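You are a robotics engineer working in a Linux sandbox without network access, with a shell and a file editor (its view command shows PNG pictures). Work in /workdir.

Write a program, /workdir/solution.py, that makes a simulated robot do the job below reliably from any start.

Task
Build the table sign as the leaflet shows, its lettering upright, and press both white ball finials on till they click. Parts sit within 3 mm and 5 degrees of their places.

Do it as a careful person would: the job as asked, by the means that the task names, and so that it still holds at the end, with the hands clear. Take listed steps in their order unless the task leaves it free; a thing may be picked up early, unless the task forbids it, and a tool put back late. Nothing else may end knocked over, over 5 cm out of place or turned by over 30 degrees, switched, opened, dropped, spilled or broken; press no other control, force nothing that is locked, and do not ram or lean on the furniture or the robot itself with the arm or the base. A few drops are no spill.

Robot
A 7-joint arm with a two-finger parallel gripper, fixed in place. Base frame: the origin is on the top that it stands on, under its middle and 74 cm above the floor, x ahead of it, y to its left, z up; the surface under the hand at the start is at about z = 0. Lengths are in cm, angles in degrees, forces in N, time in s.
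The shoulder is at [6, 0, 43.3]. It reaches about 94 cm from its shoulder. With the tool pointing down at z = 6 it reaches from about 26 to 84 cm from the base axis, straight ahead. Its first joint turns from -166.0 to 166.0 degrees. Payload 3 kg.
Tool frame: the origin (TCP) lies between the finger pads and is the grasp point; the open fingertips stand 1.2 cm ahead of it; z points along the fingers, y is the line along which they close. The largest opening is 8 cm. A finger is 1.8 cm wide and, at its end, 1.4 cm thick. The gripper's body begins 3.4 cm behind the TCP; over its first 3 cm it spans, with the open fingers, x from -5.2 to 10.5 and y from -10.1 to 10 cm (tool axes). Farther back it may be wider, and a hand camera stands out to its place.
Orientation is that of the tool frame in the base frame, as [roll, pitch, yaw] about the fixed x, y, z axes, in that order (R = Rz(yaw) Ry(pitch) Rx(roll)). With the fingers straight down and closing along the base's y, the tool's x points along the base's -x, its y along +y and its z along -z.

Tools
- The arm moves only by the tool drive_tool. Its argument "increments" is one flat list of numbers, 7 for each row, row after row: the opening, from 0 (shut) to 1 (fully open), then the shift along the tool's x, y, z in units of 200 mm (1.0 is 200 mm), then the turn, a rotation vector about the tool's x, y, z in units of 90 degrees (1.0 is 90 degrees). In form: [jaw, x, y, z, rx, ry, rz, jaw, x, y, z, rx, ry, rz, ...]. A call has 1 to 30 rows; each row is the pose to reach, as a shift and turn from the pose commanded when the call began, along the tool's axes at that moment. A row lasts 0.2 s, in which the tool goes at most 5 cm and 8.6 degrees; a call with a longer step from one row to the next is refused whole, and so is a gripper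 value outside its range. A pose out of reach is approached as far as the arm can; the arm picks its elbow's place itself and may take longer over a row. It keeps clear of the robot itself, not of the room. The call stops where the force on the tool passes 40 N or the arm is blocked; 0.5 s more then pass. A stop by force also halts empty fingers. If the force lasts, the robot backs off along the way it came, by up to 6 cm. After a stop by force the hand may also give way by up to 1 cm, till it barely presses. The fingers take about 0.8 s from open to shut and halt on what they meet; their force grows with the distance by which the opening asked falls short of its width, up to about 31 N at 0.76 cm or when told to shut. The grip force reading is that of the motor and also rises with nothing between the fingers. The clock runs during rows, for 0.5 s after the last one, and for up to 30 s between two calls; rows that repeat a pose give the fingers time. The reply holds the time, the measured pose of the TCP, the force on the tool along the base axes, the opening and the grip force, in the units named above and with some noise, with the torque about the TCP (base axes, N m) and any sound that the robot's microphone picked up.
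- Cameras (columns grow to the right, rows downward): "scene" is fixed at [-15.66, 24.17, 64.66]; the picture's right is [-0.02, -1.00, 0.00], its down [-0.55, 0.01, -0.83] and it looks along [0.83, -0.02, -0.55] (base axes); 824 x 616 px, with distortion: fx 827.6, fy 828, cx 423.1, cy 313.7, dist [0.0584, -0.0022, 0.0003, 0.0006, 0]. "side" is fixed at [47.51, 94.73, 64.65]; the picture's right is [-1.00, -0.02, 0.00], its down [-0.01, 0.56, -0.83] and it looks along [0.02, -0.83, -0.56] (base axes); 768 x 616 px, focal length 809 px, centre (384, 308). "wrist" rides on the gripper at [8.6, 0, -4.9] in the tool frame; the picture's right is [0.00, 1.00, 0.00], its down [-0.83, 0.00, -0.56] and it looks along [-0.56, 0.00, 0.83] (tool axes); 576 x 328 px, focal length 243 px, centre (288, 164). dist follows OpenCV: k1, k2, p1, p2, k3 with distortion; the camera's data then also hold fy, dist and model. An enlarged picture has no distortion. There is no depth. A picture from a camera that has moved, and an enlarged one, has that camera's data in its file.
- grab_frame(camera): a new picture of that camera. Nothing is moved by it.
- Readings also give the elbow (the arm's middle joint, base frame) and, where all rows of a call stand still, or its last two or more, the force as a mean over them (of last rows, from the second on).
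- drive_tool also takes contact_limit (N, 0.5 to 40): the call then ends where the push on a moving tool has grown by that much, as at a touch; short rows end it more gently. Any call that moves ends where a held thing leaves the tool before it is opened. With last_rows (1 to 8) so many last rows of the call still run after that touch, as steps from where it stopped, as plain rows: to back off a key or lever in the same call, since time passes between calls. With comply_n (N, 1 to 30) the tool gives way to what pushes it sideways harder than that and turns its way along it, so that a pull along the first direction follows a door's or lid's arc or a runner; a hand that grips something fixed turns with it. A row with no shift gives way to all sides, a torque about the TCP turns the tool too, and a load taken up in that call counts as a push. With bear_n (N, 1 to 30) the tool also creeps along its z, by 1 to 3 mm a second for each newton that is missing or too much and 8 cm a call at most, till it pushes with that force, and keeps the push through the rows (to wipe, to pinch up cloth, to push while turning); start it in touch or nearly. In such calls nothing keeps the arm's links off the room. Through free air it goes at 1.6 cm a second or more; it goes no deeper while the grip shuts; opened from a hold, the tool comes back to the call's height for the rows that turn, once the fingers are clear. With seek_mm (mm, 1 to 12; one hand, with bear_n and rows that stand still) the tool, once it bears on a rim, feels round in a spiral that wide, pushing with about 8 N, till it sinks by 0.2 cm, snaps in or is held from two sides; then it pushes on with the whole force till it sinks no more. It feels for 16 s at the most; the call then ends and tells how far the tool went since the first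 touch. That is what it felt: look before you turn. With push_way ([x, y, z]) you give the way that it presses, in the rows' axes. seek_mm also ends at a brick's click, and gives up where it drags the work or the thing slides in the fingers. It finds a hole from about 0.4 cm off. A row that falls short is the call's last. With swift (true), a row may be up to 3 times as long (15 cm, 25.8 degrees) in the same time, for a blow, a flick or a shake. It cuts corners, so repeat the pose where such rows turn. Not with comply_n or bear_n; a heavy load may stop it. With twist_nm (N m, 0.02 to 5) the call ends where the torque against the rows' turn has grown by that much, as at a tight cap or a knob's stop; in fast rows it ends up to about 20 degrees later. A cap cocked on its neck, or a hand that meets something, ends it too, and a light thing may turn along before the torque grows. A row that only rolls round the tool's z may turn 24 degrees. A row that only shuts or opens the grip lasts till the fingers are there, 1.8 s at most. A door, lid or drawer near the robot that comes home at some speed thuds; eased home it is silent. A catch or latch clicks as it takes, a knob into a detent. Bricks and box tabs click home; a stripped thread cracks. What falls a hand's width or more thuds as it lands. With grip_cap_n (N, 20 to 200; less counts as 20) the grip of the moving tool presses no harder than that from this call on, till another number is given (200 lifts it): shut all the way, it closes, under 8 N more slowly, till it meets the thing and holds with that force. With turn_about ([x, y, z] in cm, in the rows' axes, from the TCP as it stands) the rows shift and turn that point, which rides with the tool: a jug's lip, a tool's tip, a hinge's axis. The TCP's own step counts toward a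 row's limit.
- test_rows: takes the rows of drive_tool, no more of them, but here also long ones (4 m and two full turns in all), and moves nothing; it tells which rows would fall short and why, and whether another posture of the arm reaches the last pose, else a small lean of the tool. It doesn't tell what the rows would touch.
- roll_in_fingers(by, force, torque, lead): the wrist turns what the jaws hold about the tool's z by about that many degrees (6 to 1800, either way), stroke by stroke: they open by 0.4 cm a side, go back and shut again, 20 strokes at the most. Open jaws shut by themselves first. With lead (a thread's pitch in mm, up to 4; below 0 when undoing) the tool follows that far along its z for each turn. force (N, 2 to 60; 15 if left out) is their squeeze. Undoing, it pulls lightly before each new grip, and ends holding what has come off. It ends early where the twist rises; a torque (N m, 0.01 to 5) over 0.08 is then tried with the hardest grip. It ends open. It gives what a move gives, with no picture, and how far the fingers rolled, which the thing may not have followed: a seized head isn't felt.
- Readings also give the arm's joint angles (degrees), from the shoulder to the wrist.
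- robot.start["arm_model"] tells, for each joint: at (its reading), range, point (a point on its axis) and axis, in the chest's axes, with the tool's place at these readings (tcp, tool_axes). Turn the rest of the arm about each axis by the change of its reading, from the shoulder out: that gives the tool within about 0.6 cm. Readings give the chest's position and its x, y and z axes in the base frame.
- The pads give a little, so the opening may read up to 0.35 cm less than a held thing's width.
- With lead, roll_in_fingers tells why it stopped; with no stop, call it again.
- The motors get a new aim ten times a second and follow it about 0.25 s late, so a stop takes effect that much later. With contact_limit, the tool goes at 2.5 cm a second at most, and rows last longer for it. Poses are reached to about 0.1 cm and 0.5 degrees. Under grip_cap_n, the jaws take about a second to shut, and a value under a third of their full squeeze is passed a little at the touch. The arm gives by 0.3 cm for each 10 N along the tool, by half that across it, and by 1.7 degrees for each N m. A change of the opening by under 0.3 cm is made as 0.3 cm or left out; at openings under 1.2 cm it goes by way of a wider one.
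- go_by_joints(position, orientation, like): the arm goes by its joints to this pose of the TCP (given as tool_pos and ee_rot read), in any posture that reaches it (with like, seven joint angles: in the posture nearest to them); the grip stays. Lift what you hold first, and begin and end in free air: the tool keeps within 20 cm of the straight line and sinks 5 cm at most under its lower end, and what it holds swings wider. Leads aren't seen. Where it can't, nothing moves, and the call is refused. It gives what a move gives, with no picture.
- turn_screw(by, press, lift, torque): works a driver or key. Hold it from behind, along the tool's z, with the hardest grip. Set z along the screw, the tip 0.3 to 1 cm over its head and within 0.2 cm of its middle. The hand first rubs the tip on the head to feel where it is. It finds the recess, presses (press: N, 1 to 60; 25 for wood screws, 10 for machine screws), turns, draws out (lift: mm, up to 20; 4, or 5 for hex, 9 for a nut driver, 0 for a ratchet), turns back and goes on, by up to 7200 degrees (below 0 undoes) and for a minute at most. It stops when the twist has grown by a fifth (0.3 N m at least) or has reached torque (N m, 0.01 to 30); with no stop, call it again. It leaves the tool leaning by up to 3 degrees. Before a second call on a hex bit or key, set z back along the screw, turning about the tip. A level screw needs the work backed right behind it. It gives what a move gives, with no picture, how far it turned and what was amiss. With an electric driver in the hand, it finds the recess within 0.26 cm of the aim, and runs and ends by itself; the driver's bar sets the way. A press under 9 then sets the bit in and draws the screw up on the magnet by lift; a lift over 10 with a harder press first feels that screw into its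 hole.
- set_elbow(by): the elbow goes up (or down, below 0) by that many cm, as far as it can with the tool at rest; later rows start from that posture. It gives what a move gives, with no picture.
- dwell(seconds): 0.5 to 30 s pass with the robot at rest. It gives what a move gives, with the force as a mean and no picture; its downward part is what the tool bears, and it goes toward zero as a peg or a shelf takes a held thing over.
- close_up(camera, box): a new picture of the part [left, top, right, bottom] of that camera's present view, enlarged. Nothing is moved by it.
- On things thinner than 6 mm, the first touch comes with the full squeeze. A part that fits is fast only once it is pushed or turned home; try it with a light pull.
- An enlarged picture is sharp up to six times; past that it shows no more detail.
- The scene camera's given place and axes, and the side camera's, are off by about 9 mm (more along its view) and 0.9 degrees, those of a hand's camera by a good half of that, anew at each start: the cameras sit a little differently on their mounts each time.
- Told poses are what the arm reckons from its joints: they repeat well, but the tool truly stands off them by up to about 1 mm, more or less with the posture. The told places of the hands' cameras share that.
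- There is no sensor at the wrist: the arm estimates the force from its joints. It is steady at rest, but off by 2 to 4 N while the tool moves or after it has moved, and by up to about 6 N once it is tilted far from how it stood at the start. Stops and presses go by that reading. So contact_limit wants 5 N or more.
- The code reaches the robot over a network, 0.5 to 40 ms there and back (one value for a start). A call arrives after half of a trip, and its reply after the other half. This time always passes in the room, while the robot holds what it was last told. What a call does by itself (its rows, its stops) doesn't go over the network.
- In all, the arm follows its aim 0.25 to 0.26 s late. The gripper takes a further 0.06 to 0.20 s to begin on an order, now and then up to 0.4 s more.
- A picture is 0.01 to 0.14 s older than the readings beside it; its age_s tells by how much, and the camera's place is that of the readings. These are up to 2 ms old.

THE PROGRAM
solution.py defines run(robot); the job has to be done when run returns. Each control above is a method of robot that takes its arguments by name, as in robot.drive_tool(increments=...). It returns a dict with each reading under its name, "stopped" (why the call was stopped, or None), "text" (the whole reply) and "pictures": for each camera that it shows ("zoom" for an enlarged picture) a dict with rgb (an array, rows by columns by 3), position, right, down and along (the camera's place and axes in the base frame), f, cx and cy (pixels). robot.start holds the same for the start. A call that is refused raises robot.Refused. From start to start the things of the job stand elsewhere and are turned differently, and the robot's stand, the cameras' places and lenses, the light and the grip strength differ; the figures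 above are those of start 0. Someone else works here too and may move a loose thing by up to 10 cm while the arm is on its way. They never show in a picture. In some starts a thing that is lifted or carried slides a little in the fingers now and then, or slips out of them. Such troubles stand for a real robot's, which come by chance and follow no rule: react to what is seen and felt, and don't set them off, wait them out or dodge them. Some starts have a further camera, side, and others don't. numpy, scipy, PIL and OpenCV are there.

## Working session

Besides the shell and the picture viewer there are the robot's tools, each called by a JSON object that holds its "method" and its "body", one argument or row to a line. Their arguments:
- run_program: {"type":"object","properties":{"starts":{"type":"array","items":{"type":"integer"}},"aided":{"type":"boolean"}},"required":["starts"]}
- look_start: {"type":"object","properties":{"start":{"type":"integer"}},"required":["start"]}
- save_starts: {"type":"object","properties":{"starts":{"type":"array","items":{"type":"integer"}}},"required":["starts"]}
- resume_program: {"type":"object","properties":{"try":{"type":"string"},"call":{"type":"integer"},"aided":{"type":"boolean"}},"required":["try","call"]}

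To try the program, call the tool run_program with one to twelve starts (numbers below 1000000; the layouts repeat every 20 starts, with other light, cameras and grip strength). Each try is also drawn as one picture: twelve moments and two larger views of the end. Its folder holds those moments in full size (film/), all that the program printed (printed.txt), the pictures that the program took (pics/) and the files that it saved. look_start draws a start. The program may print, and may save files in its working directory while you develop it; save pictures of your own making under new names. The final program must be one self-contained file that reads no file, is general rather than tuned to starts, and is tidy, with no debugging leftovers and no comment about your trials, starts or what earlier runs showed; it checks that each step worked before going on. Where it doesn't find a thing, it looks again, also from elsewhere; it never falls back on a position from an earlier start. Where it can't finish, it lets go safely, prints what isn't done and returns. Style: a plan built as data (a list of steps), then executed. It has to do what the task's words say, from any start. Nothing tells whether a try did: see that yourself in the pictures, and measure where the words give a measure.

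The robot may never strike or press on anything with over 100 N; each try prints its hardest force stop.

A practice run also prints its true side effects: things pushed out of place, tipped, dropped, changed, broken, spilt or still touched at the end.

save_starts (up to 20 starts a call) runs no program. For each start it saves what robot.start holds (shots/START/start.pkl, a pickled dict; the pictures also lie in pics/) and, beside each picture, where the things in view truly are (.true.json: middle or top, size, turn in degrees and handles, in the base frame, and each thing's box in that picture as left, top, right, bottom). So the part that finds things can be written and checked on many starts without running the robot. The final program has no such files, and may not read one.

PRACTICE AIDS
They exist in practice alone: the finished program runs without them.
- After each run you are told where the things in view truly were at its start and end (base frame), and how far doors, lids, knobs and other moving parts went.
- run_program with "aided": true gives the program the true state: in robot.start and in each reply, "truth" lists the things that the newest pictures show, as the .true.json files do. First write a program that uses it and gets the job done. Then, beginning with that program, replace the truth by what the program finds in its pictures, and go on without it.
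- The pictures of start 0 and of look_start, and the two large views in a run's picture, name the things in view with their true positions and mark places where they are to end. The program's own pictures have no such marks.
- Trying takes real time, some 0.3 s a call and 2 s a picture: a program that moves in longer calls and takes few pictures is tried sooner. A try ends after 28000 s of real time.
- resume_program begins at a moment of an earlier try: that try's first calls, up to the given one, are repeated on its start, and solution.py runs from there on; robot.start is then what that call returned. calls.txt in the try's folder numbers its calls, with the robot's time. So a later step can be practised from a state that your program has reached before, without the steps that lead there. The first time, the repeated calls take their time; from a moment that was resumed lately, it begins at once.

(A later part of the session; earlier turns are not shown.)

```bash
cd /workdir; cat src/a_head.py src/b_shape.py src/c_kit.py src/d_arm.py src/e_hand.py
```

```text
"""Build the table sign: two posts into the foot, the board into their grooves, a finial on each post.

Lengths are in cm, angles in degrees, forces in N. A pose is a 4 x 4 matrix in the base frame.
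"""
import copy
import functools
import itertools
from collections import namedtuple

import cv2
import numpy as np
from scipy import ndimage
from scipy.spatial import ConvexHull
from scipy.spatial.transform import Rotation


class Trouble(Exception):
    """A step did not work; the message says what was seen or felt."""


# ---------------------------------------------------------------- poses

UP = np.array([0.0, 0.0, 1.0])


def pose(position=(0, 0, 0), turn=(0, 0, 0)):
    """A pose from a position and a rotation vector."""
    result = np.eye(4)
    result[:3, :3] = cv2.Rodrigues(np.radians(np.asarray(turn, float)))[0]
    result[:3, 3] = position
    return result


def flat(x, y, z=0.0, yaw=0.0):
    return pose((x, y, z), (0, 0, yaw))


def inverse(frame):
    result = np.eye(4)
    result[:3, :3] = frame[:3, :3].T
    result[:3, 3] = -frame[:3, :3].T @ frame[:3, 3]
    return result


def carry(frame, points):
    return np.asarray(points, float) @ frame[:3, :3].T + frame[:3, 3]


def shifted(frame, by):
    return pose(by) @ frame


def raised(frame, by):
    return shifted(frame, UP * by)


def turn_of(frame):
    return Rotation.from_matrix(frame[:3, :3]).as_rotvec(degrees=True)


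def heading(vector):
    return np.degrees(np.arctan2(vector[1], vector[0]))


def lean_of(frame):
    return np.degrees(np.arccos(np.clip(frame[2, 2], -1, 1)))


def levelled(frame):
    return flat(*frame[:3, 3], heading(frame[:3, 0]))


def wrap(angle):
    return (angle + 180) % 360 - 180


def norm(vector, axis=-1):
    return np.linalg.norm(vector, axis=axis)


def unit(vector):
    vector = np.asarray(vector, float)
    return vector / np.maximum(norm(vector)[..., None], 1e-9)


# ---------------------------------------------------------------- shapes

def box(xs, ys, zs):
    return np.array(list(itertools.product(xs, ys, zs)), float)


def prism(outline, zs):
    return np.array([(x, y, z) for x, y in outline for z in zs], float)


def rounded(length, width, radius):
    angles = np.radians(np.arange(4)[:, None] * 90 + np.linspace(0, 90, 4)).ravel()
    corners = np.repeat([(1, 1), (-1, 1), (-1, -1), (1, -1)], 4, 0) * (length / 2 - radius, width / 2 - radius)
    return corners + radius * np.c_[np.cos(angles), np.sin(angles)]


def lathe(profile, x=0.0):
    angles = np.radians(np.arange(0, 360, 15))
    return np.array([(x + r * np.cos(a), r * np.sin(a), z) for r, z in profile for a in angles])


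def rim(x, length, width, z):
    """The edges of a rectangular opening in a top face."""
    corners = np.array([(1, 1, 0), (-1, 1, 0), (-1, -1, 0), (1, -1, 0)]) * (length / 2, width / 2, 0) + (x, 0, z)
    return [(a, b, UP, UP, True) for a, b in zip(corners, np.roll(corners, -1, 0))]


def solid_edges(corners):
    """The edges of a convex solid: both ends, the normals of both faces, and whether it is a crease."""
    hull = ConvexHull(corners)
    edges = []
    for face, others in enumerate(hull.neighbors):
        for k, other in enumerate(others):
            one, two = hull.equations[face, :3], hull.equations[other, :3]
            if other > face and one @ two < 0.9999:
                a, b = corners[np.delete(hull.simplices[face], k)]
                edges.append((a, b, one, two, one @ two < 0.5))
    return edges


COMPASS = unit([way for way in itertools.product(range(-2, 3), repeat=3) if max(map(abs, way)) == 2])


class Shape:
    """Convex solids that block sight and the hand, and points on the edges that a camera can see."""

    def __init__(self, solids, edges=None, spacing=0.25):
        self.solids = solids
        self.planes = [np.unique(ConvexHull(s).equations.round(4), axis=0) for s in solids]
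        self.bounds = [np.vstack([p, np.c_[COMPASS, -(s @ COMPASS.T).max(0)]]) for p, s in zip(self.planes, solids)]
        self.corners = np.vstack(solids)
        self.middle = (self.corners.min(0) + self.corners.max(0)) / 2
        self.radius = norm(self.corners - self.middle).max()
        if edges is None:
            edges = [edge for solid in solids for edge in solid_edges(solid)]
        rows = []
        for a, b, one, two, crease in edges:
            count = max(1, round(norm(b - a) / spacing))
            for share in (np.arange(count) + 0.5) / count:
                rows.append(np.r_[a + share * (b - a), unit(b - a), one, two, crease])
        rows = np.array(rows).reshape(-1, 13)
        self.points, self.tangents, self.one, self.two = np.split(rows[:, :12], 4, axis=1)
        self.crease = rows[:, 12] > 0

    def facing(self, eye):
        sight = unit(eye - self.points)
        one, two = (sight * self.one).sum(1) > 0, (sight * self.two).sum(1) > 0
        return (one != two) | (self.crease & one)

    def hides(self, eye, points, margin):
        """Which points have one of the solids, grown by the margin, between them and the eye."""
        hidden = np.zeros(len(points), bool)
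        for planes in self.planes:
            start = points @ planes[:, :3].T + planes[:, 3] - margin
            rate = (eye - points) @ planes[:, :3].T
            cross = -start / np.where(np.abs(rate) < 1e-9, 1e-9, rate)
            enter = np.where(rate <= -1e-9, cross, 0).max(1, initial=0)
            leave = np.where(rate > -1e-9, cross, 1).min(1, initial=1)
            hidden |= enter < leave
        return hidden

    def distance(self, points):
        """A lower bound on how far each point lies outside the shape."""
        return np.min([(points @ p[:, :3].T + p[:, 3]).max(-1) for p in self.bounds], axis=0)


# ---------------------------------------------------------------- the kit's parts

MAX_OPENING = 8.0
FOOT_TOP, SOCKET_X = 3.2, 6.65
TENON, POST_TOP, PEG_X, PEG_TOP = 1.8, 13.6, 0.5, 14.6
RACK_TOP, RACK_X = 2.55, 3.2
EASEL_TOP, BOARD_IN_EASEL, BOARD_REST, BOARD_THICKNESS = 3.1, 7.2, 6.0, 0.35
BALL_MIDDLE, BALL_TOP = 1.1, 2.2


def slab(length, width, top, corner, openings=()):
    """A block that lies on the table. Shadows blur its lower edges, so only the upper ones count."""
    corners = prism(rounded(length, width, corner), (0, top))
    edges = [edge for edge in solid_edges(corners) if min(edge[0][2], edge[1][2]) > 0]
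    return Shape([corners], edges + [edge for opening in openings for edge in rim(*opening, top)], 0.3)


def post_shape():
    """Upright, the origin under the tenon and the groove toward -x."""
    shaft = box((-1.1, 1.1), (-0.9, 0.9), (TENON, POST_TOP))
    tenon = np.vstack([box((-0.7, 0.7), (-0.6, 0.6), (0.12, TENON)), box((-0.58, 0.58), (-0.48, 0.48), (0,))])
    peg = lathe([(0.3, POST_TOP), (0.3, PEG_TOP - 0.2), (0.2, PEG_TOP)], PEG_X)
    edges = [e for e in solid_edges(shaft) if not (e[0][0] < 0 and e[1][0] < 0 and e[0][2] == e[1][2])]
    edges += [e for e in solid_edges(tenon) if min(e[0][2], e[1][2]) < TENON]
    edges += [e for e in solid_edges(peg) if max(e[0][2], e[1][2]) > POST_TOP]
    edges.append((np.array((-0.1, -0.3, POST_TOP)), np.array((-0.1, 0.3, POST_TOP)), UP, UP, True))
    for z, (y, end) in itertools.product((TENON, POST_TOP), ((-0.9, -0.5), (0.9, 0.5))):
        edges.append((np.array((-1.1, y, z)), np.array((-1.1, end, z)), (-1, 0, 0), UP * np.sign(z - 7), True))
    return Shape([shaft, tenon, peg], edges, 0.12)


def board_shape():
    """Upright in the x-z plane, the origin at its middle."""
    eighth = np.array([(0, 6.48), (0.3, 6.08), (0.5, 5.9), (0.8, 5.68), (1.1, 5.56), (1.4, 5.53), (1.8, 5.55),
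                       (2.3, 5.67), (2.8, 5.82), (3.3, 5.94), (3.8, 5.99), (4.2, 5.97), (4.6, 5.85), (5.0, 5.63),
                       (5.33, 5.33)])
    quarter = np.vstack([eighth, eighth[-2:0:-1, ::-1]])
    quarter = np.c_[quarter[:, 0], np.zeros(len(quarter)), quarter[:, 1]]
    outline = np.vstack([carry(pose(turn=(0, angle, 0)), quarter) for angle in (0, 90, 180, 270)])
    across, half = np.array([0.0, 1.0, 0.0]), BOARD_THICKNESS / 2
    normals = unit(np.cross(np.roll(outline, -1, 0) - outline, across))
    edges = []
    for a, b, normal, last in zip(outline, np.roll(outline, -1, 0), normals, np.roll(normals, 1, 0)):
        edges += [(a + half * face, b + half * face, normal, face, True) for face in (across, -across)]
        edges += [(a - half * across, a + half * across, normal, last, normal @ last < 0.5)] * 3
    core, points = rounded(11, 11, 1.5), [(6.45, 0), (0, 6.45), (-6.45, 0), (0, -6.45)]
    lobes = [rounded(4, 4, 1.9) + (x, z) for x in (-3.93, 3.93) for z in (-3.93, 3.93)]
    return Shape([prism(part, (-half, half))[:, (0, 2, 1)] for part in (core, points, *lobes)], edges, 0.1)


def ball_shape():
    """Upright, the origin in the mouth of its hole. The solid ends above the hole's bevel, which it must not hide."""
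    profile = [(0.81, 0), (1.09, 0.4), (1.18, BALL_MIDDLE), (1.09, 1.55), (0.87, 1.9), (0.56, 2.13), (0.15, BALL_TOP)]
    edges = [(a, b, one, two, a[2] == b[2] == 0) for a, b, one, two, _ in solid_edges(lathe(profile))]
    for ring in (lathe([(0.43, 0)]), lathe([(0.32, 0.09)])):
        edges += [(a, b, -UP, -UP, True) for a, b in zip(ring, np.roll(ring, -1, 0))]
    return Shape([lathe([(0.81, 0.09), *profile[1:]])], edges, 0.15)


def leaflet_shape():
    """A card that leans back over a base plate, its print toward -y."""
    front, ridge, back = (-9.65, 0.35), (5.5, 26.45), (9.75, 0.1)
    corners = np.array([(x, y, z) for x in (-21, 21) for y, z in (front, ridge, back)], float)
    pairs = ((0, 3), (1, 4), (2, 5), (0, 1), (3, 4), (0, 2), (3, 5))
    return Shape([corners], [(corners[a], corners[b], UP, UP, True) for a, b in pairs], 0.7)


def finger_shape(side):
    """One finger in the tool frame, its pad's face at y = 0."""
    pad = box((-0.9, 0.9), (0, side * 1.44), (-0.45, 1.2))
    stem = np.vstack([box((-0.9, 0.9), (side * 0.8, side * 1.6), (-0.45,)), box((-1.05, 1.05), (side * 0.9, side * 3), (-3.4,))])
    return Shape([pad, stem], [])


def finger_lines(side):
    """The edges of a finger that the wrist camera sees."""
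    lines = np.array([(0.788, 0.080, 1.105, 0.810, 1.360, 1.103), (0.898, 0.943, -0.417, 0.885, 0.950, 0.763),
                      (0.892, 1.438, -0.417, 0.893, 1.427, 0.763), (0.876, 0.300, -0.475, 0.871, 0.850, -0.478),
                      (-0.869, 0.060, -0.477, -0.876, 0.800, -0.493), (-0.803, 0.809, -0.524, 0.797, 0.806, -0.531),
                      (0.914, 1.588, -0.578, 0.962, 1.997, -1.262), (-0.804, -0.012, -0.492, -0.353, -0.004, -0.492)])
    core = box((-0.1, 0.1), (side * 0.4, side * 0.5), (0.3, 0.4))
    front = (1, 0, 0)
    return Shape([core], [(a, b, front, front, True) for a, b in lines.reshape(-1, 2, 3) * (1, side, 1)], 0.04)


FOOT = slab(20, 8, FOOT_TOP, 0.6, [(-SOCKET_X, 1.44, 1.24), (SOCKET_X, 1.44, 1.24), (0, 2.56, 0.52)])
RACK = slab(13, 6, RACK_TOP, 0.3)
EASEL = slab(15, 4.45, EASEL_TOP, 0.3, [(0, 13.1, 0.44)])
POST = post_shape()
BOARD = board_shape()
BALL = ball_shape()
LEAFLET = leaflet_shape()
PLINTH = Shape([box((-20, 15.5), (-12, 24), (5.5, 10.5)), box((-12, 15), (-9, 9), (0, 30))], [])
MAST = Shape([prism(rounded(7, 7, 3) + (-15, 18.5), (10, 100))], [])
FINGERS = {side: finger_shape(side) for side in (-1, 1)}
FINGER_LINES = {side: finger_lines(side) for side in (-1, 1)}

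POST_HEAD = box((-1.1, 1.1), (-0.9, 0.9), (POST_TOP - 1.5, PEG_TOP))
BOARD_EDGE = np.array([[(6, 0, -3.8), (6, 0, 3.8)], [(6, 0, 3.8), (5.3, 0, 5.3)],
                       [(5.3, 0, 5.3), (3.8, 0, 6)], [(3.8, 0, 6), (1, 0, 5.6)]])

GROUPS = {
    "foot": [("foot", FOOT, np.eye(4))],
    "rack": [("rack", RACK, np.eye(4))] + [("post", POST, flat(x, 0, 0.7)) for x in (-RACK_X, RACK_X)],
    "easel": [("easel", EASEL, np.eye(4)), ("board", BOARD, flat(0, 0, BOARD_IN_EASEL))],
    "finial": [("finial", BALL, np.eye(4))],
}


# ---------------------------------------------------------------- the arm's geometry

ELBOW_SWAY = 0.15
"""How readily the elbow swings aside, against the other joints."""


class Arm:
    """Kinematics of the arm, for many postures at once. Postures are planned with the elbow on top."""

    def __init__(self, start):
        model = start["arm_model"]
        chest = np.eye(4)
        chest[:3, :3], chest[:3, 3] = np.array(start["chest axes"]).T, start["chest position"]
        self.at = np.array(model["at"], float)
        self.low, self.high = np.array(model["range"], float).T
        self.points = carry(chest, model["point"])
        self.axes = unit(np.array(model["axis"]) @ chest[:3, :3].T)
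        self.tool = np.eye(4)
        self.tool[:3, :3] = Rotation.from_matrix(chest[:3, :3] @ np.array(model["tool_axes"]).T).as_matrix()
        self.tool[:3, 3] = carry(chest, model["tcp"])
        self.base = self.points[0] * (1, 1, 0)

    def chain(self, joints):
        """The tool's pose and each joint's point and axis."""
        frame = np.tile(np.eye(4), (len(joints), 1, 1))
        points, axes = np.zeros((2, len(joints), 7, 3))
        for k, angles in enumerate((joints - self.at).T):
            points[:, k] = frame[:, :3, :3] @ self.points[k] + frame[:, :3, 3]
            axes[:, k] = frame[:, :3, :3] @ self.axes[k]
            step = np.tile(np.eye(4), (len(joints), 1, 1))
            step[:, :3, :3] = Rotation.from_rotvec(angles[:, None] * self.axes[k], degrees=True).as_matrix()
            step[:, :3, 3] = self.points[k] - step[:, :3, :3] @ self.points[k]
            frame = frame @ step
        return frame @ self.tool, points, axes

    def solve(self, goals, seed=None):
        """Joint angles for each goal, and by how much they miss it."""
        goals = np.asarray(goals)
        low, high = self.low + 3, self.high - 3
        low[3], low[5], low[6], high[6] = 38, 8, -720, 720
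        if seed is None:
            bearing = heading((goals[:, :3, 3] - self.base).T)
            joints = np.tile([0.0, 15, 0, 120, 0, 50, 0], (len(goals), 1))
            joints[:, 0] = bearing
            joints[:, 6] = wrap(bearing - heading(-goals[:, :3, 0].T))
        else:
            joints = np.broadcast_to(seed, (len(goals), 7)).astype(float)
        for _ in range(20):
            tools, points, axes = self.chain(joints)
            turn = Rotation.from_matrix(goals[:, :3, :3] @ tools[:, :3, :3].transpose(0, 2, 1)).as_rotvec()
            error = np.c_[goals[:, :3, 3] - tools[:, :3, 3], 40 * turn]
            rates = np.concatenate([np.cross(axes, tools[:, None, :3, 3] - points), 40 * axes], axis=2)
            rates[:, 2] *= ELBOW_SWAY
            for _ in range(2):
                square = rates @ rates.transpose(0, 2, 1) + 4 * np.eye(7)
                step = np.degrees(np.linalg.solve(square, rates @ error[..., None])[..., 0])
                rates[((joints <= low) & (step < 0)) | ((joints >= high) & (step > 0))] = 0
            step[:, 2] *= ELBOW_SWAY
            joints = np.clip(joints + np.clip(step, -20, 20), low, high)
        if seed is None:
            middle = (self.low[6] + self.high[6]) / 2
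            joints[:, 6] = middle + wrap(joints[:, 6] - middle)
        return joints, norm(error)

    def strain(self, joints, miss):
        """A cost that grows near joint limits, a stretched elbow and a straight wrist."""
        spare = np.minimum(joints - self.low, self.high - joints)
        spare[:, 3] = np.minimum(2.5 * (self.high[3] - joints[:, 3]), joints[:, 3] - 33)
        spare[:, 5] = np.minimum(spare[:, 5], joints[:, 5])
        cost = (np.maximum(1 - spare / 25, 0) ** 2).sum(1) * 6 + (joints[:, 4] / 90) ** 2
        return cost + np.where((miss > 0.15) | (spare.min(1) < 7), 1000 + miss, 0)


def hand_balls(opening):
    """The hand as balls in the tool frame: x, y, z and radius."""
    half = opening / 2
    balls = [(8.8, 0, -5.7, 2.3), (5.5, 0, -7.5, 1.5), (0, 0, -15, 7.5)]
    balls += [(-3.4, y, z, 2) for y in (-1.2, 1.2) for z in (-5.6, -8)]
    balls += [(x, y, -4.9, 1.5) for x in (-1, 1) for y in np.linspace(-8.8, 8.8, 13)]
    balls += [(0, y, -7.6, 3.2) for y in np.linspace(-7.2, 7.2, 7)]
    for side in (-1, 1):
        balls += [(x, side * (half + y), z, 0.42) for x in (-0.5, 0.5) for y in (0.4, 1.05) for z in (0.8, 0)]
        balls += [(x, side * (half + y), z, 0.7) for x in (-0.35, 0.35) for y, z in ((1.35, -1.2), (1.7, -2.4), (2.3, -2.8))]
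    return np.array(balls)


# ---------------------------------------------------------------- moving the hand

def line(start, goal, step, turn=7.5):
    """Evenly spaced poses after start, the last of them goal."""
    move = inverse(start) @ goal
    shift, spin = move[:3, 3], turn_of(move)
    count = int(max(1, np.ceil(norm(shift) / step), np.ceil(norm(spin) / turn)))
    return [start @ pose(shift * k / count, spin * k / count) for k in range(1, count + 1)]


class Hand:
    """Drives the tool and keeps the newest readings. aim is the pose that was last commanded."""

    def __init__(self, robot):
        self.robot, self.clicks = robot, 0
        self.read(robot.start)
        self.aim = self.tool
        self.jaw = min(self.opening / MAX_OPENING, 1.0)

    def read(self, reply):
        self.tool = pose(reply["tool_pos"])
        self.tool[:3, :3] = Rotation.from_euler("xyz", reply["ee_rot"], degrees=True).as_matrix()
        self.joints = np.array(reply["joint angles"], float)
        self.opening = reply["gripper_width"]
        self.stopped = reply["stopped"]
        sounds = [line for line in reply["text"].splitlines() if line.startswith("heard")]
        self.clicks += any("snap" in line or "click" in line for line in sounds)
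        debug("   t", reply["t"], "p", reply["tool_pos"], "F", reply["contact_force"], "w", self.opening, "q", self.joints.round().astype(int).tolist(), [l for l in reply["text"].split("\n") if not l.startswith(("t:", "tool_pos", "ee_rot", "contact_force", "torque", "gripper_", "joint", "elbow", "chest", "mean f"))] or "")  # DEBUG

    def drive(self, poses, **options):
        """Goes through the poses, one row each. Tells whether the hand got to the last one."""
        while poses:
            steps = [inverse(self.aim) @ p for p in poses[:30]]
            steps = list(itertools.takewhile(lambda s: norm(turn_of(s)) < 165, steps))
            rows = [[self.jaw, *(s[:3, 3] / 20), *(turn_of(s) / 90)] for s in steps]
            self.read(self.robot.drive_tool(increments=np.ravel(rows).tolist(), **options))
            self.aim, poses = poses[len(steps) - 1], poses[len(steps):]
            lag = inverse(self.aim) @ self.tool
            if self.stopped or norm(lag[:3, 3]) > 1.5 or norm(turn_of(lag)) > 4:
                self.aim = self.tool
                return False
        return True

    def go(self, goal, step=3.0, **options):
        return self.drive(line(self.aim, goal, step), **options)

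    def feel(self, goal, step=0.5, limit=8):
        """Goes to the goal unless something pushes back first."""
        return self.go(goal, step, contact_limit=limit)

    def set_opening(self, width):
        self.jaw = min(width / MAX_OPENING, 1.0)
        self.drive([self.aim] * 4)

    def rest(self):
        """Lets the arm come to rest in free air; later moves start from where it then stands."""
        self.read(self.robot.dwell(seconds=0.5))
        self.aim = self.tool

    def swing(self, goal, joints):
        """Goes to the goal by the joints, ending in the posture nearest to the given one."""
        angles = Rotation.from_matrix(goal[:3, :3]).as_euler("xyz", degrees=True)
        try:
            self.read(self.robot.go_by_joints(position=goal[:3, 3].tolist(), orientation=angles.tolist(), like=joints.tolist()))
        except self.robot.Refused:
            return False
        self.rest()
        return True
```

```bash
cd /workdir; cat src/f_vision.py src/fa_spot.py src/g_eyes.py
```

```text
# ---------------------------------------------------------------- pictures

def camera_pose(picture):
    frame = pose(picture["position"])
    axes = np.array([picture["right"], picture["down"], picture["along"]]).T
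    frame[:3, :3] = Rotation.from_matrix(axes).as_matrix()
    return frame


def sample(image, pixels):
    """The image's values at pixel positions of shape (rows, columns, 2)."""
    grid = (pixels - 0.5).astype(np.float32)
    return cv2.remap(image, grid[..., 0], grid[..., 1], cv2.INTER_LINEAR, borderMode=cv2.BORDER_CONSTANT)


def doubled(normals):
    """Directions as doubled angles, so that opposite ones are equal."""
    x, y = normals.T
    return np.c_[x * x - y * y, 2 * x * y]


class View:
    """A picture, the pose of its camera, and where the hand was."""

    def __init__(self, picture, frame, tool, opening):
        self.rgb = picture["rgb"]
        self.size = np.array(self.rgb.shape[1::-1])
        self.focus = np.array([picture["f"], picture.get("fy", picture["f"])])
        self.centre = np.array([picture["cx"], picture["cy"]])
        self.barrel = picture.get("dist", (0.0, 0.0))[:2]
        self.frame, self.tool, self.opening = frame, tool, opening
        self.eye = frame[:3, 3]

    def project(self, points):
        local = (points - self.eye) @ self.frame[:3, :3]
        plane = local[..., :2] / np.maximum(local[..., 2:], 1e-3)
        square = np.minimum((plane ** 2).sum(-1, keepdims=True), 2)
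        return self.centre + self.focus * plane * (1 + self.barrel[0] * square + self.barrel[1] * square ** 2)

    def shows(self, pixels, border=0):
        return ((pixels > border) & (pixels < self.size - border)).all(-1)

    def tones(self):
        return cv2.GaussianBlur(np.sqrt(self.rgb.astype(np.float32) + 4), (0, 0), 0.9)

    def warmth(self):
        """High on everything white or wooden, low on the table and on what is dark."""
        return 2 * np.log(self.tones[..., 0]) - 0.8 * np.log(self.tones[..., 2])

    def tint(self):
        """Red against blue, whatever the brightness."""
        return 2 * np.log(self.tones[..., 0] / self.tones[..., 2])

    def tint_at(self, points):
        """The tint where points of shape (rows, columns, 3) show; not a number where they are out of view."""
        pixels = self.project(points)
        return np.where(self.shows(pixels, 1), sample(self.tint, pixels), np.nan)

    def grain(self):
        """The gradient that noise alone gives."""
        return float(np.median(norm(self.tones[:, 2:] - self.tones[:, :-2]))) + 0.01

    def directions(self):
        """Edge directions as doubled angles, of length near 1 on any clear edge."""
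        dx, dy = (cv2.Sobel(self.tones, cv2.CV_32F, *axis, scale=0.25) for axis in ((1, 0), (0, 1)))
        xx, yy, xy = (dx * dx).sum(2), (dy * dy).sum(2), (dx * dy).sum(2)
        level = cv2.dilate(xx + yy, np.ones((5, 5))) + (4 * self.grain) ** 2
        return np.dstack([(xx - yy) / level, 2 * xy / level])

    def edges_near(self, pixels, normals, reach):
        """How far along each normal the nearest clear edge lies, and how clear it is."""
        offsets = np.arange(-reach - 2, reach + 3)
        across = pixels[:, None] + offsets[:, None] * normals[:, None]
        along = normals[:, None, ::-1] * (1, -1)
        profile = np.mean([sample(self.tones, across + k * along) for k in (-1.5, 0, 1.5)], axis=0)
        slope = norm(profile[:, 2:] - profile[:, :-2])
        before, here, after = slope[:, :-2], slope[:, 1:-1], slope[:, 2:]
        offsets = offsets[2:-2]
        peaks = np.where((here >= before) & (here >= after), here, 0)
        best = np.arange(len(pixels)), np.argmax(peaks * np.exp(-(offsets / reach) ** 2 * 1.5), axis=1)
        fine = 0.5 * (before - after)[best] / np.minimum((before - 2 * here + after)[best], -1e-6)
        gaps = offsets[best[1]] + np.clip(fine, -1, 1)
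        found = sample(self.directions, across[best[0], best[1] + 2][None])[0]
        parallel = (unit(found) * doubled(normals)).sum(1) > 0.6
        return gaps, parallel * np.clip(peaks[best] / self.grain / 2.5 - 0.6, 0, 1)


# ---------------------------------------------------------------- fitting a shape's edges to pictures

class Part:
    """A shape and its pose: in the base frame, or in the tool frame while it is held. home is where it last stood."""

    def __init__(self, name, shape, frame, held=False):
        self.name, self.shape, self.frame, self.held = name, shape, frame, held
        self.home, self.mounted = frame, False

    def at(self, tool):
        return tool @ self.frame if self.held else self.frame

    def middle(self):
        return carry(self.frame, self.shape.middle)

    def hides(self, eye, points, margin):
        back = inverse(self.frame)
        return self.shape.hides(carry(back, eye), carry(back, points), margin)


Match = namedtuple("Match", "change quality count")
"""A change of pose, the share of the visible edge points that pictures then confirm, and how many there are."""


def fingers(opening, shapes=FINGERS):
    return [Part("finger", shapes[side], pose((0, side * opening / 2, 0)), held=True) for side in (-1, 1)]


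def trace(parts, change, pivot, view, blockers):
    """The parts' visible edge points in a view: pixels, normals, and pixel rates for a shift and a turn."""
    parent = view.tool if parts[0].held else np.eye(4)
    placed = [(part.shape, parent @ change @ part.frame) for part in parts]
    points, tangents = [], []
    for shape, frame in placed:
        keep = shape.facing(carry(inverse(frame), view.eye))
        points.append(carry(frame, shape.points[keep]))
        tangents.append(shape.tangents[keep] @ frame[:3, :3].T)
    points, tangents = np.vstack(points), np.vstack(tangents)
    keep = view.shows(view.project(points), 4)
    points, tangents = points[keep], tangents[keep]
    hiders = [(*item, -0.01) for item in placed] + [(p.shape, p.at(view.tool), 0.06) for p in blockers]
    for shape, frame, margin in hiders:
        back = inverse(frame)
        keep = ~shape.hides(carry(back, view.eye), carry(back, points), margin)
        points, tangents = points[keep], tangents[keep]
    pixels = view.project(points)
    along = view.project(points + 0.01 * tangents) - pixels
    arm = points - carry(parent, pivot)
    moves = [axis + 0 * arm for axis in parent[:3, :3].T]
    moves += [np.radians(np.cross(axis, arm)) for axis in parent[:3, :3].T]
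    rates = np.stack([(view.project(points + 0.01 * move) - pixels) * 100 for move in moves], axis=-1)
    stretch = np.sqrt(norm(along) / max(norm(along).max(initial=0), 1e-9))
    return pixels, unit(along)[:, ::-1] * (1, -1), rates, stretch


def nudge(pivot, step):
    return pose(pivot + step[:3], step[3:]) @ pose(-pivot)


def align(traces, views, spread, random):
    """The shift and turn, within the spread, that lays the traced edges on edges of the same direction."""
    middle, scatter = np.zeros(6), np.diag(spread ** 2)
    best = middle
    for _ in range(7):
        tries = random.multivariate_normal(middle, scatter, 1500)
        tries[0] = best
        score, count = np.zeros(len(tries)), 1e-9
        for (pixels, normals, rates, weight), view in zip(traces, views):
            if len(pixels) < 3:
                continue
            pick = random.permutation(len(pixels))[:160]
            moved = pixels[pick] + np.einsum("nij,kj->kni", rates[pick], tries)
            sway = np.median(np.einsum("kni,ni->kn", moved - pixels[pick], normals[pick]).std(0))
            blur = np.clip(sway / 5, 0.8, 12)
            found = sample(cv2.GaussianBlur(view.directions, (0, 0), blur), moved) * (1 + blur / 2)
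            score += (found * doubled(normals[pick])).sum(-1) @ weight[pick]
            count += weight[pick].sum()
        score = score / count - 0.004 * ((tries / spread) ** 2).sum(1)
        elite = tries[np.argsort(-score)[:40]]
        best, middle = elite[0], elite[:10].mean(0)
        scatter = 0.8 * np.cov(elite.T) + 0.1 * scatter
    return best


def fit(parts, views, spread, blockers, pivot, search=True):
    """Fits parts, as one rigid body, to the edges in the views.

    spread tells how far it may be off: along and about the axes of the frame that it is given in.
    Without search, only the edges right beside its own are tried, which is quick.
    """
    spread = np.array(spread, float)
    pivot = np.array(pivot, float)

    def traced(total):
        return [trace(parts, nudge(pivot, total), pivot + total[:3], view, blockers) for view in views]

    def refine(total):
        for reach in (7, 5, 4, 3, 3):
            rows = [(np.einsum("ni,nij->nj", normals, rates), *view.edges_near(pixels, normals, reach), weight,
                     norm(rates[:, 0, :3]))
                    for (pixels, normals, rates, weight), view in zip(traced(total), views) if len(pixels)]
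            if sum(len(row[0]) for row in rows) < 20:
                return Match(np.zeros(6), 0.0, 0.0)
            rates, gaps, clear, weight, scale = (np.concatenate(column) for column in zip(*rows))
            step = np.zeros(6)
            for _ in range(5):
                left = gaps - rates @ step
                trust = 0.3 * weight * clear / (1 + (left / (reach / 4)) ** 2)
                square = (rates.T * trust) @ rates + np.diag(spread ** -2)
                step = np.linalg.solve(square, (rates.T * trust) @ gaps - total / spread ** 2)
            total = total + step
        confirmed = np.minimum(3 * clear, 1) / (1 + (left / np.clip(0.025 * scale, 1.3, 2.5)) ** 4)
        return Match(total, np.average(confirmed, weights=weight), weight.sum())

    random = np.random.default_rng(0)
    best = refine(np.zeros(6))
    for anew in (True, False, True, False) if search else ():
        middle = np.zeros(6) if anew else best.change
        guess = middle + align(traced(middle), views, spread if anew else spread / 3, random)
        best = max(best, refine(guess), key=lambda match: match.quality)
        if best.quality > 0.85:
            break
    return best._replace(change=nudge(pivot, best.change))


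# ---------------------------------------------------------------- spotting things in wide pictures

Pattern = namedtuple("Pattern", "outlines cell yaws")
"""Level outlines, each a height and corners that have the brighter side on their left; the search's steps."""


def oblong(length, width, x=0.0):
    return np.array([(1, 1), (-1, 1), (-1, -1), (1, -1), (1, 1)]) * (length / 2, width / 2) + (x, 0)


PATTERNS = {
    "foot": Pattern([(FOOT_TOP, oblong(20, 8)), (FOOT_TOP, oblong(2.56, 0.52)[::-1])]
                    + [(FOOT_TOP, oblong(1.44, 1.24, x)[::-1]) for x in (-SOCKET_X, SOCKET_X)], 0.4, range(0, 180, 4)),
    "rack": Pattern([(RACK_TOP, oblong(13, 6))], 0.4, range(0, 180, 5)),
    "easel": Pattern([(EASEL_TOP, oblong(15, 4.45))], 0.4, range(0, 180, 5)),
    "finial": Pattern([(BALL_MIDDLE, lathe([(1.2, 0)])[np.arange(25) % 24, :2])], 0.25, [0]),
    "leaflet": Pattern([(0.35, [(-21, -8), (-21, -9.65), (21, -9.65), (21, -8)]), (26.45, [(21, 5.5), (-21, 5.5)])]
                       + [(z, [(x, y - x / 7), (x, y + x / 7)]) for z, y in ((7, -5.8), (18, 0.6)) for x in (-21, 21)],
                       0.7, range(0, 360, 3)),
}


def slopes(views, grid, height):
    """Which way things get brighter and redder, on a level plane as the views show it."""
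    points = np.dstack([grid, np.full(grid.shape[:2], height)])
    total = np.zeros(grid.shape, np.float32)
    for view in views:
        pixels = view.project(points)
        plane = cv2.GaussianBlur(sample(view.warmth, pixels), (0, 0), 0.7)
        slope = np.dstack([cv2.Sobel(plane, cv2.CV_32F, *axis, scale=0.25) for axis in ((1, 0), (0, 1))])
        seen = cv2.erode(view.shows(pixels, 2).astype(np.uint8), np.ones((7, 7)))
        total += slope * (seen / (norm(slope) + 0.08))[..., None]
    return total / len(views)


def spot(pattern, views, middle, radius):
    """Yields the poses where the pattern's outlines fit best, each with its score."""
    steps = np.arange(-radius, radius, pattern.cell)
    grid = np.dstack(np.meshgrid(steps, steps)) + middle[:2]
    strokes = {}
    for height, corners in pattern.outlines:
        for a, b in zip(np.array(corners, float), corners[1:]):
            count = int(np.ceil(2 * norm(b - a) / pattern.cell))
            left = np.array([a[1] - b[1], b[0] - a[0]]) / count
            strokes.setdefault(height, []).extend((a + (k + 0.5) / count * (b - a), left) for k in range(count))
    strokes = {height: np.array(rows) for height, rows in strokes.items()}
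    length = sum(norm(rows[:, 1]).sum() for rows in strokes.values())
    maps = {height: cv2.split(slopes(views, grid, height)) for height in strokes}
    best, turns = np.full(grid.shape[:2], -1.0), np.zeros(grid.shape[:2])
    for yaw in pattern.yaws:
        score = 0
        for height, rows in strokes.items():
            points, normals = (rows @ flat(0, 0, 0, yaw)[:2, :2].T).transpose(1, 0, 2)
            cells = np.round(points / pattern.cell).astype(int)
            half = np.abs(cells).max()
            for image, weights in zip(maps[height], normals.T):
                kernel = np.zeros((2 * half + 1, 2 * half + 1), np.float32)
                np.add.at(kernel, (half + cells[:, 1], half + cells[:, 0]), weights / length)
                score = score + cv2.filter2D(image, -1, kernel, borderType=cv2.BORDER_CONSTANT)
        turns[score > best] = yaw
        best = np.maximum(best, score)
    while best.max() > 0.15:
        cell = np.unravel_index(best.argmax(), best.shape)
        yield flat(*grid[cell], 0, turns[cell]), best[cell]
        best[norm(grid - grid[cell]) < 7 * pattern.cell] = 0


def blocked(eye, points, parts):
    """Which points have one of the parts between them and the eye."""
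    return np.any([part.hides(eye, points, 0.3) for part in parts], axis=0)


def rods(views, middle, wood, known):
    """Yields the middle and the direction of each long thing that is tinted like wood and is none of the known ones."""
    grid = np.moveaxis(np.mgrid[-24:24:0.5, -24:24:0.5, 0.5:19:0.5], 0, -1) + middle * (1, 1, 0)
    tints = np.array([view.tint_at(grid.reshape(len(grid), -1, 3)).reshape(grid.shape[:3]) for view in views])
    solid = (tints > wood).sum(0) >= 2
    points, votes = grid[solid], 0
    brown = [part for part in known if part.name in ("rack", "easel", "post", "leaflet")]
    for view, tint in zip(views, tints[:, solid]):
        votes += (tint > wood) & ~blocked(view.eye, 3 * points - 2 * view.eye, brown)
        votes -= 9 * ((tint <= wood) & ~blocked(view.eye, points, known))
    solid[solid] = votes >= 2
    labels = ndimage.label(solid)[0]
    for label in np.argsort(-np.bincount(labels[solid], minlength=1))[:3]:
        points = grid[solid & (labels == label)]
        if len(points) > 60:
            axis = np.linalg.svd(points - points.mean(0), full_matrices=False)[2][0]
            ends = np.percentile((points - points.mean(0)) @ axis, (1, 99))
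            if 7 < ends[1] - ends[0] < 20:
                yield points.mean(0) + ends.mean() * axis, axis


def post_guesses(middle, axis):
    """The poses of a post that lies along an axis, with either end first."""
    ends = [way for way in (axis, -axis) if way[2] > -0.8]
    turns = [flat(*middle, heading(way)) @ pose(turn=(0, np.degrees(np.arccos(way[2])), 0)) for way in ends]
    return [turn @ flat(0, 0, -POST.middle[2] - 0.2, roll) for turn in turns for roll in range(0, 360, 45)]


def ball_guesses(middle):
    """The poses in which a finial may have come to rest."""
    turns = [(0, 0), (0, 180), *itertools.product(range(0, 360, 20), (55, 80, 101, 126, 147))]
    return [flat(*middle, yaw) @ pose(turn=(0, lean, 0)) @ pose(-UP * BALL_MIDDLE) for yaw, lean in turns]


# ---------------------------------------------------------------- the cameras

class Eyes:
    """Takes pictures. mount is what the wrist camera truly sits off its told place, in the tool frame."""

    def __init__(self, robot, hand):
        self.robot, self.hand = robot, hand
        self.first = robot.start["pictures"]
        self.seat = inverse(hand.tool) @ camera_pose(self.first["wrist"])
        self.mount = np.eye(4)

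    def view(self, camera, picture, tool=None):
        frame = camera_pose(picture)
        if camera == "wrist":
            tool = frame @ inverse(self.seat) if tool is None else tool
            frame = tool @ self.mount @ self.seat
        view = View(picture, frame, self.hand.tool if tool is None else tool, self.hand.opening)
        view.camera, view.picture = camera, picture  # DEBUG
        return view

    def expected(self, camera="wrist", tool=None):
        """The view that the camera has now, or would have from the given tool pose, without a new picture."""
        return self.view(camera, self.first[camera], self.hand.tool if tool is None else tool)

    def whole(self, camera="wrist"):
        return logged(self.view(camera, self.robot.grab_frame(camera=camera)["pictures"][camera]))

    def close(self, points, slack, camera="wrist"):
        """An enlarged picture of the points and slack cm around them, or None where they are out of view."""
        wide = self.expected(camera)
        pixels = wide.project(points)
        inside = wide.shows(pixels)
        if not inside.any():
            return None
        pad = slack * wide.focus[0] / norm(points[inside] - wide.eye).mean()
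        pixels = np.clip(pixels, 0, wide.size)
        low, high = pixels.min(0) - pad, pixels.max(0) + pad
        half = wide.size / 2 * np.clip(((high - low) / wide.size).max(), 1 / 6, 0.95)
        middle = np.clip((low + high) / 2, half, wide.size - half)
        window = np.r_[middle - half, middle + half].astype(int).tolist()
        return logged(self.view(camera, self.robot.close_up(camera=camera, box=window)["pictures"]["zoom"]))
```

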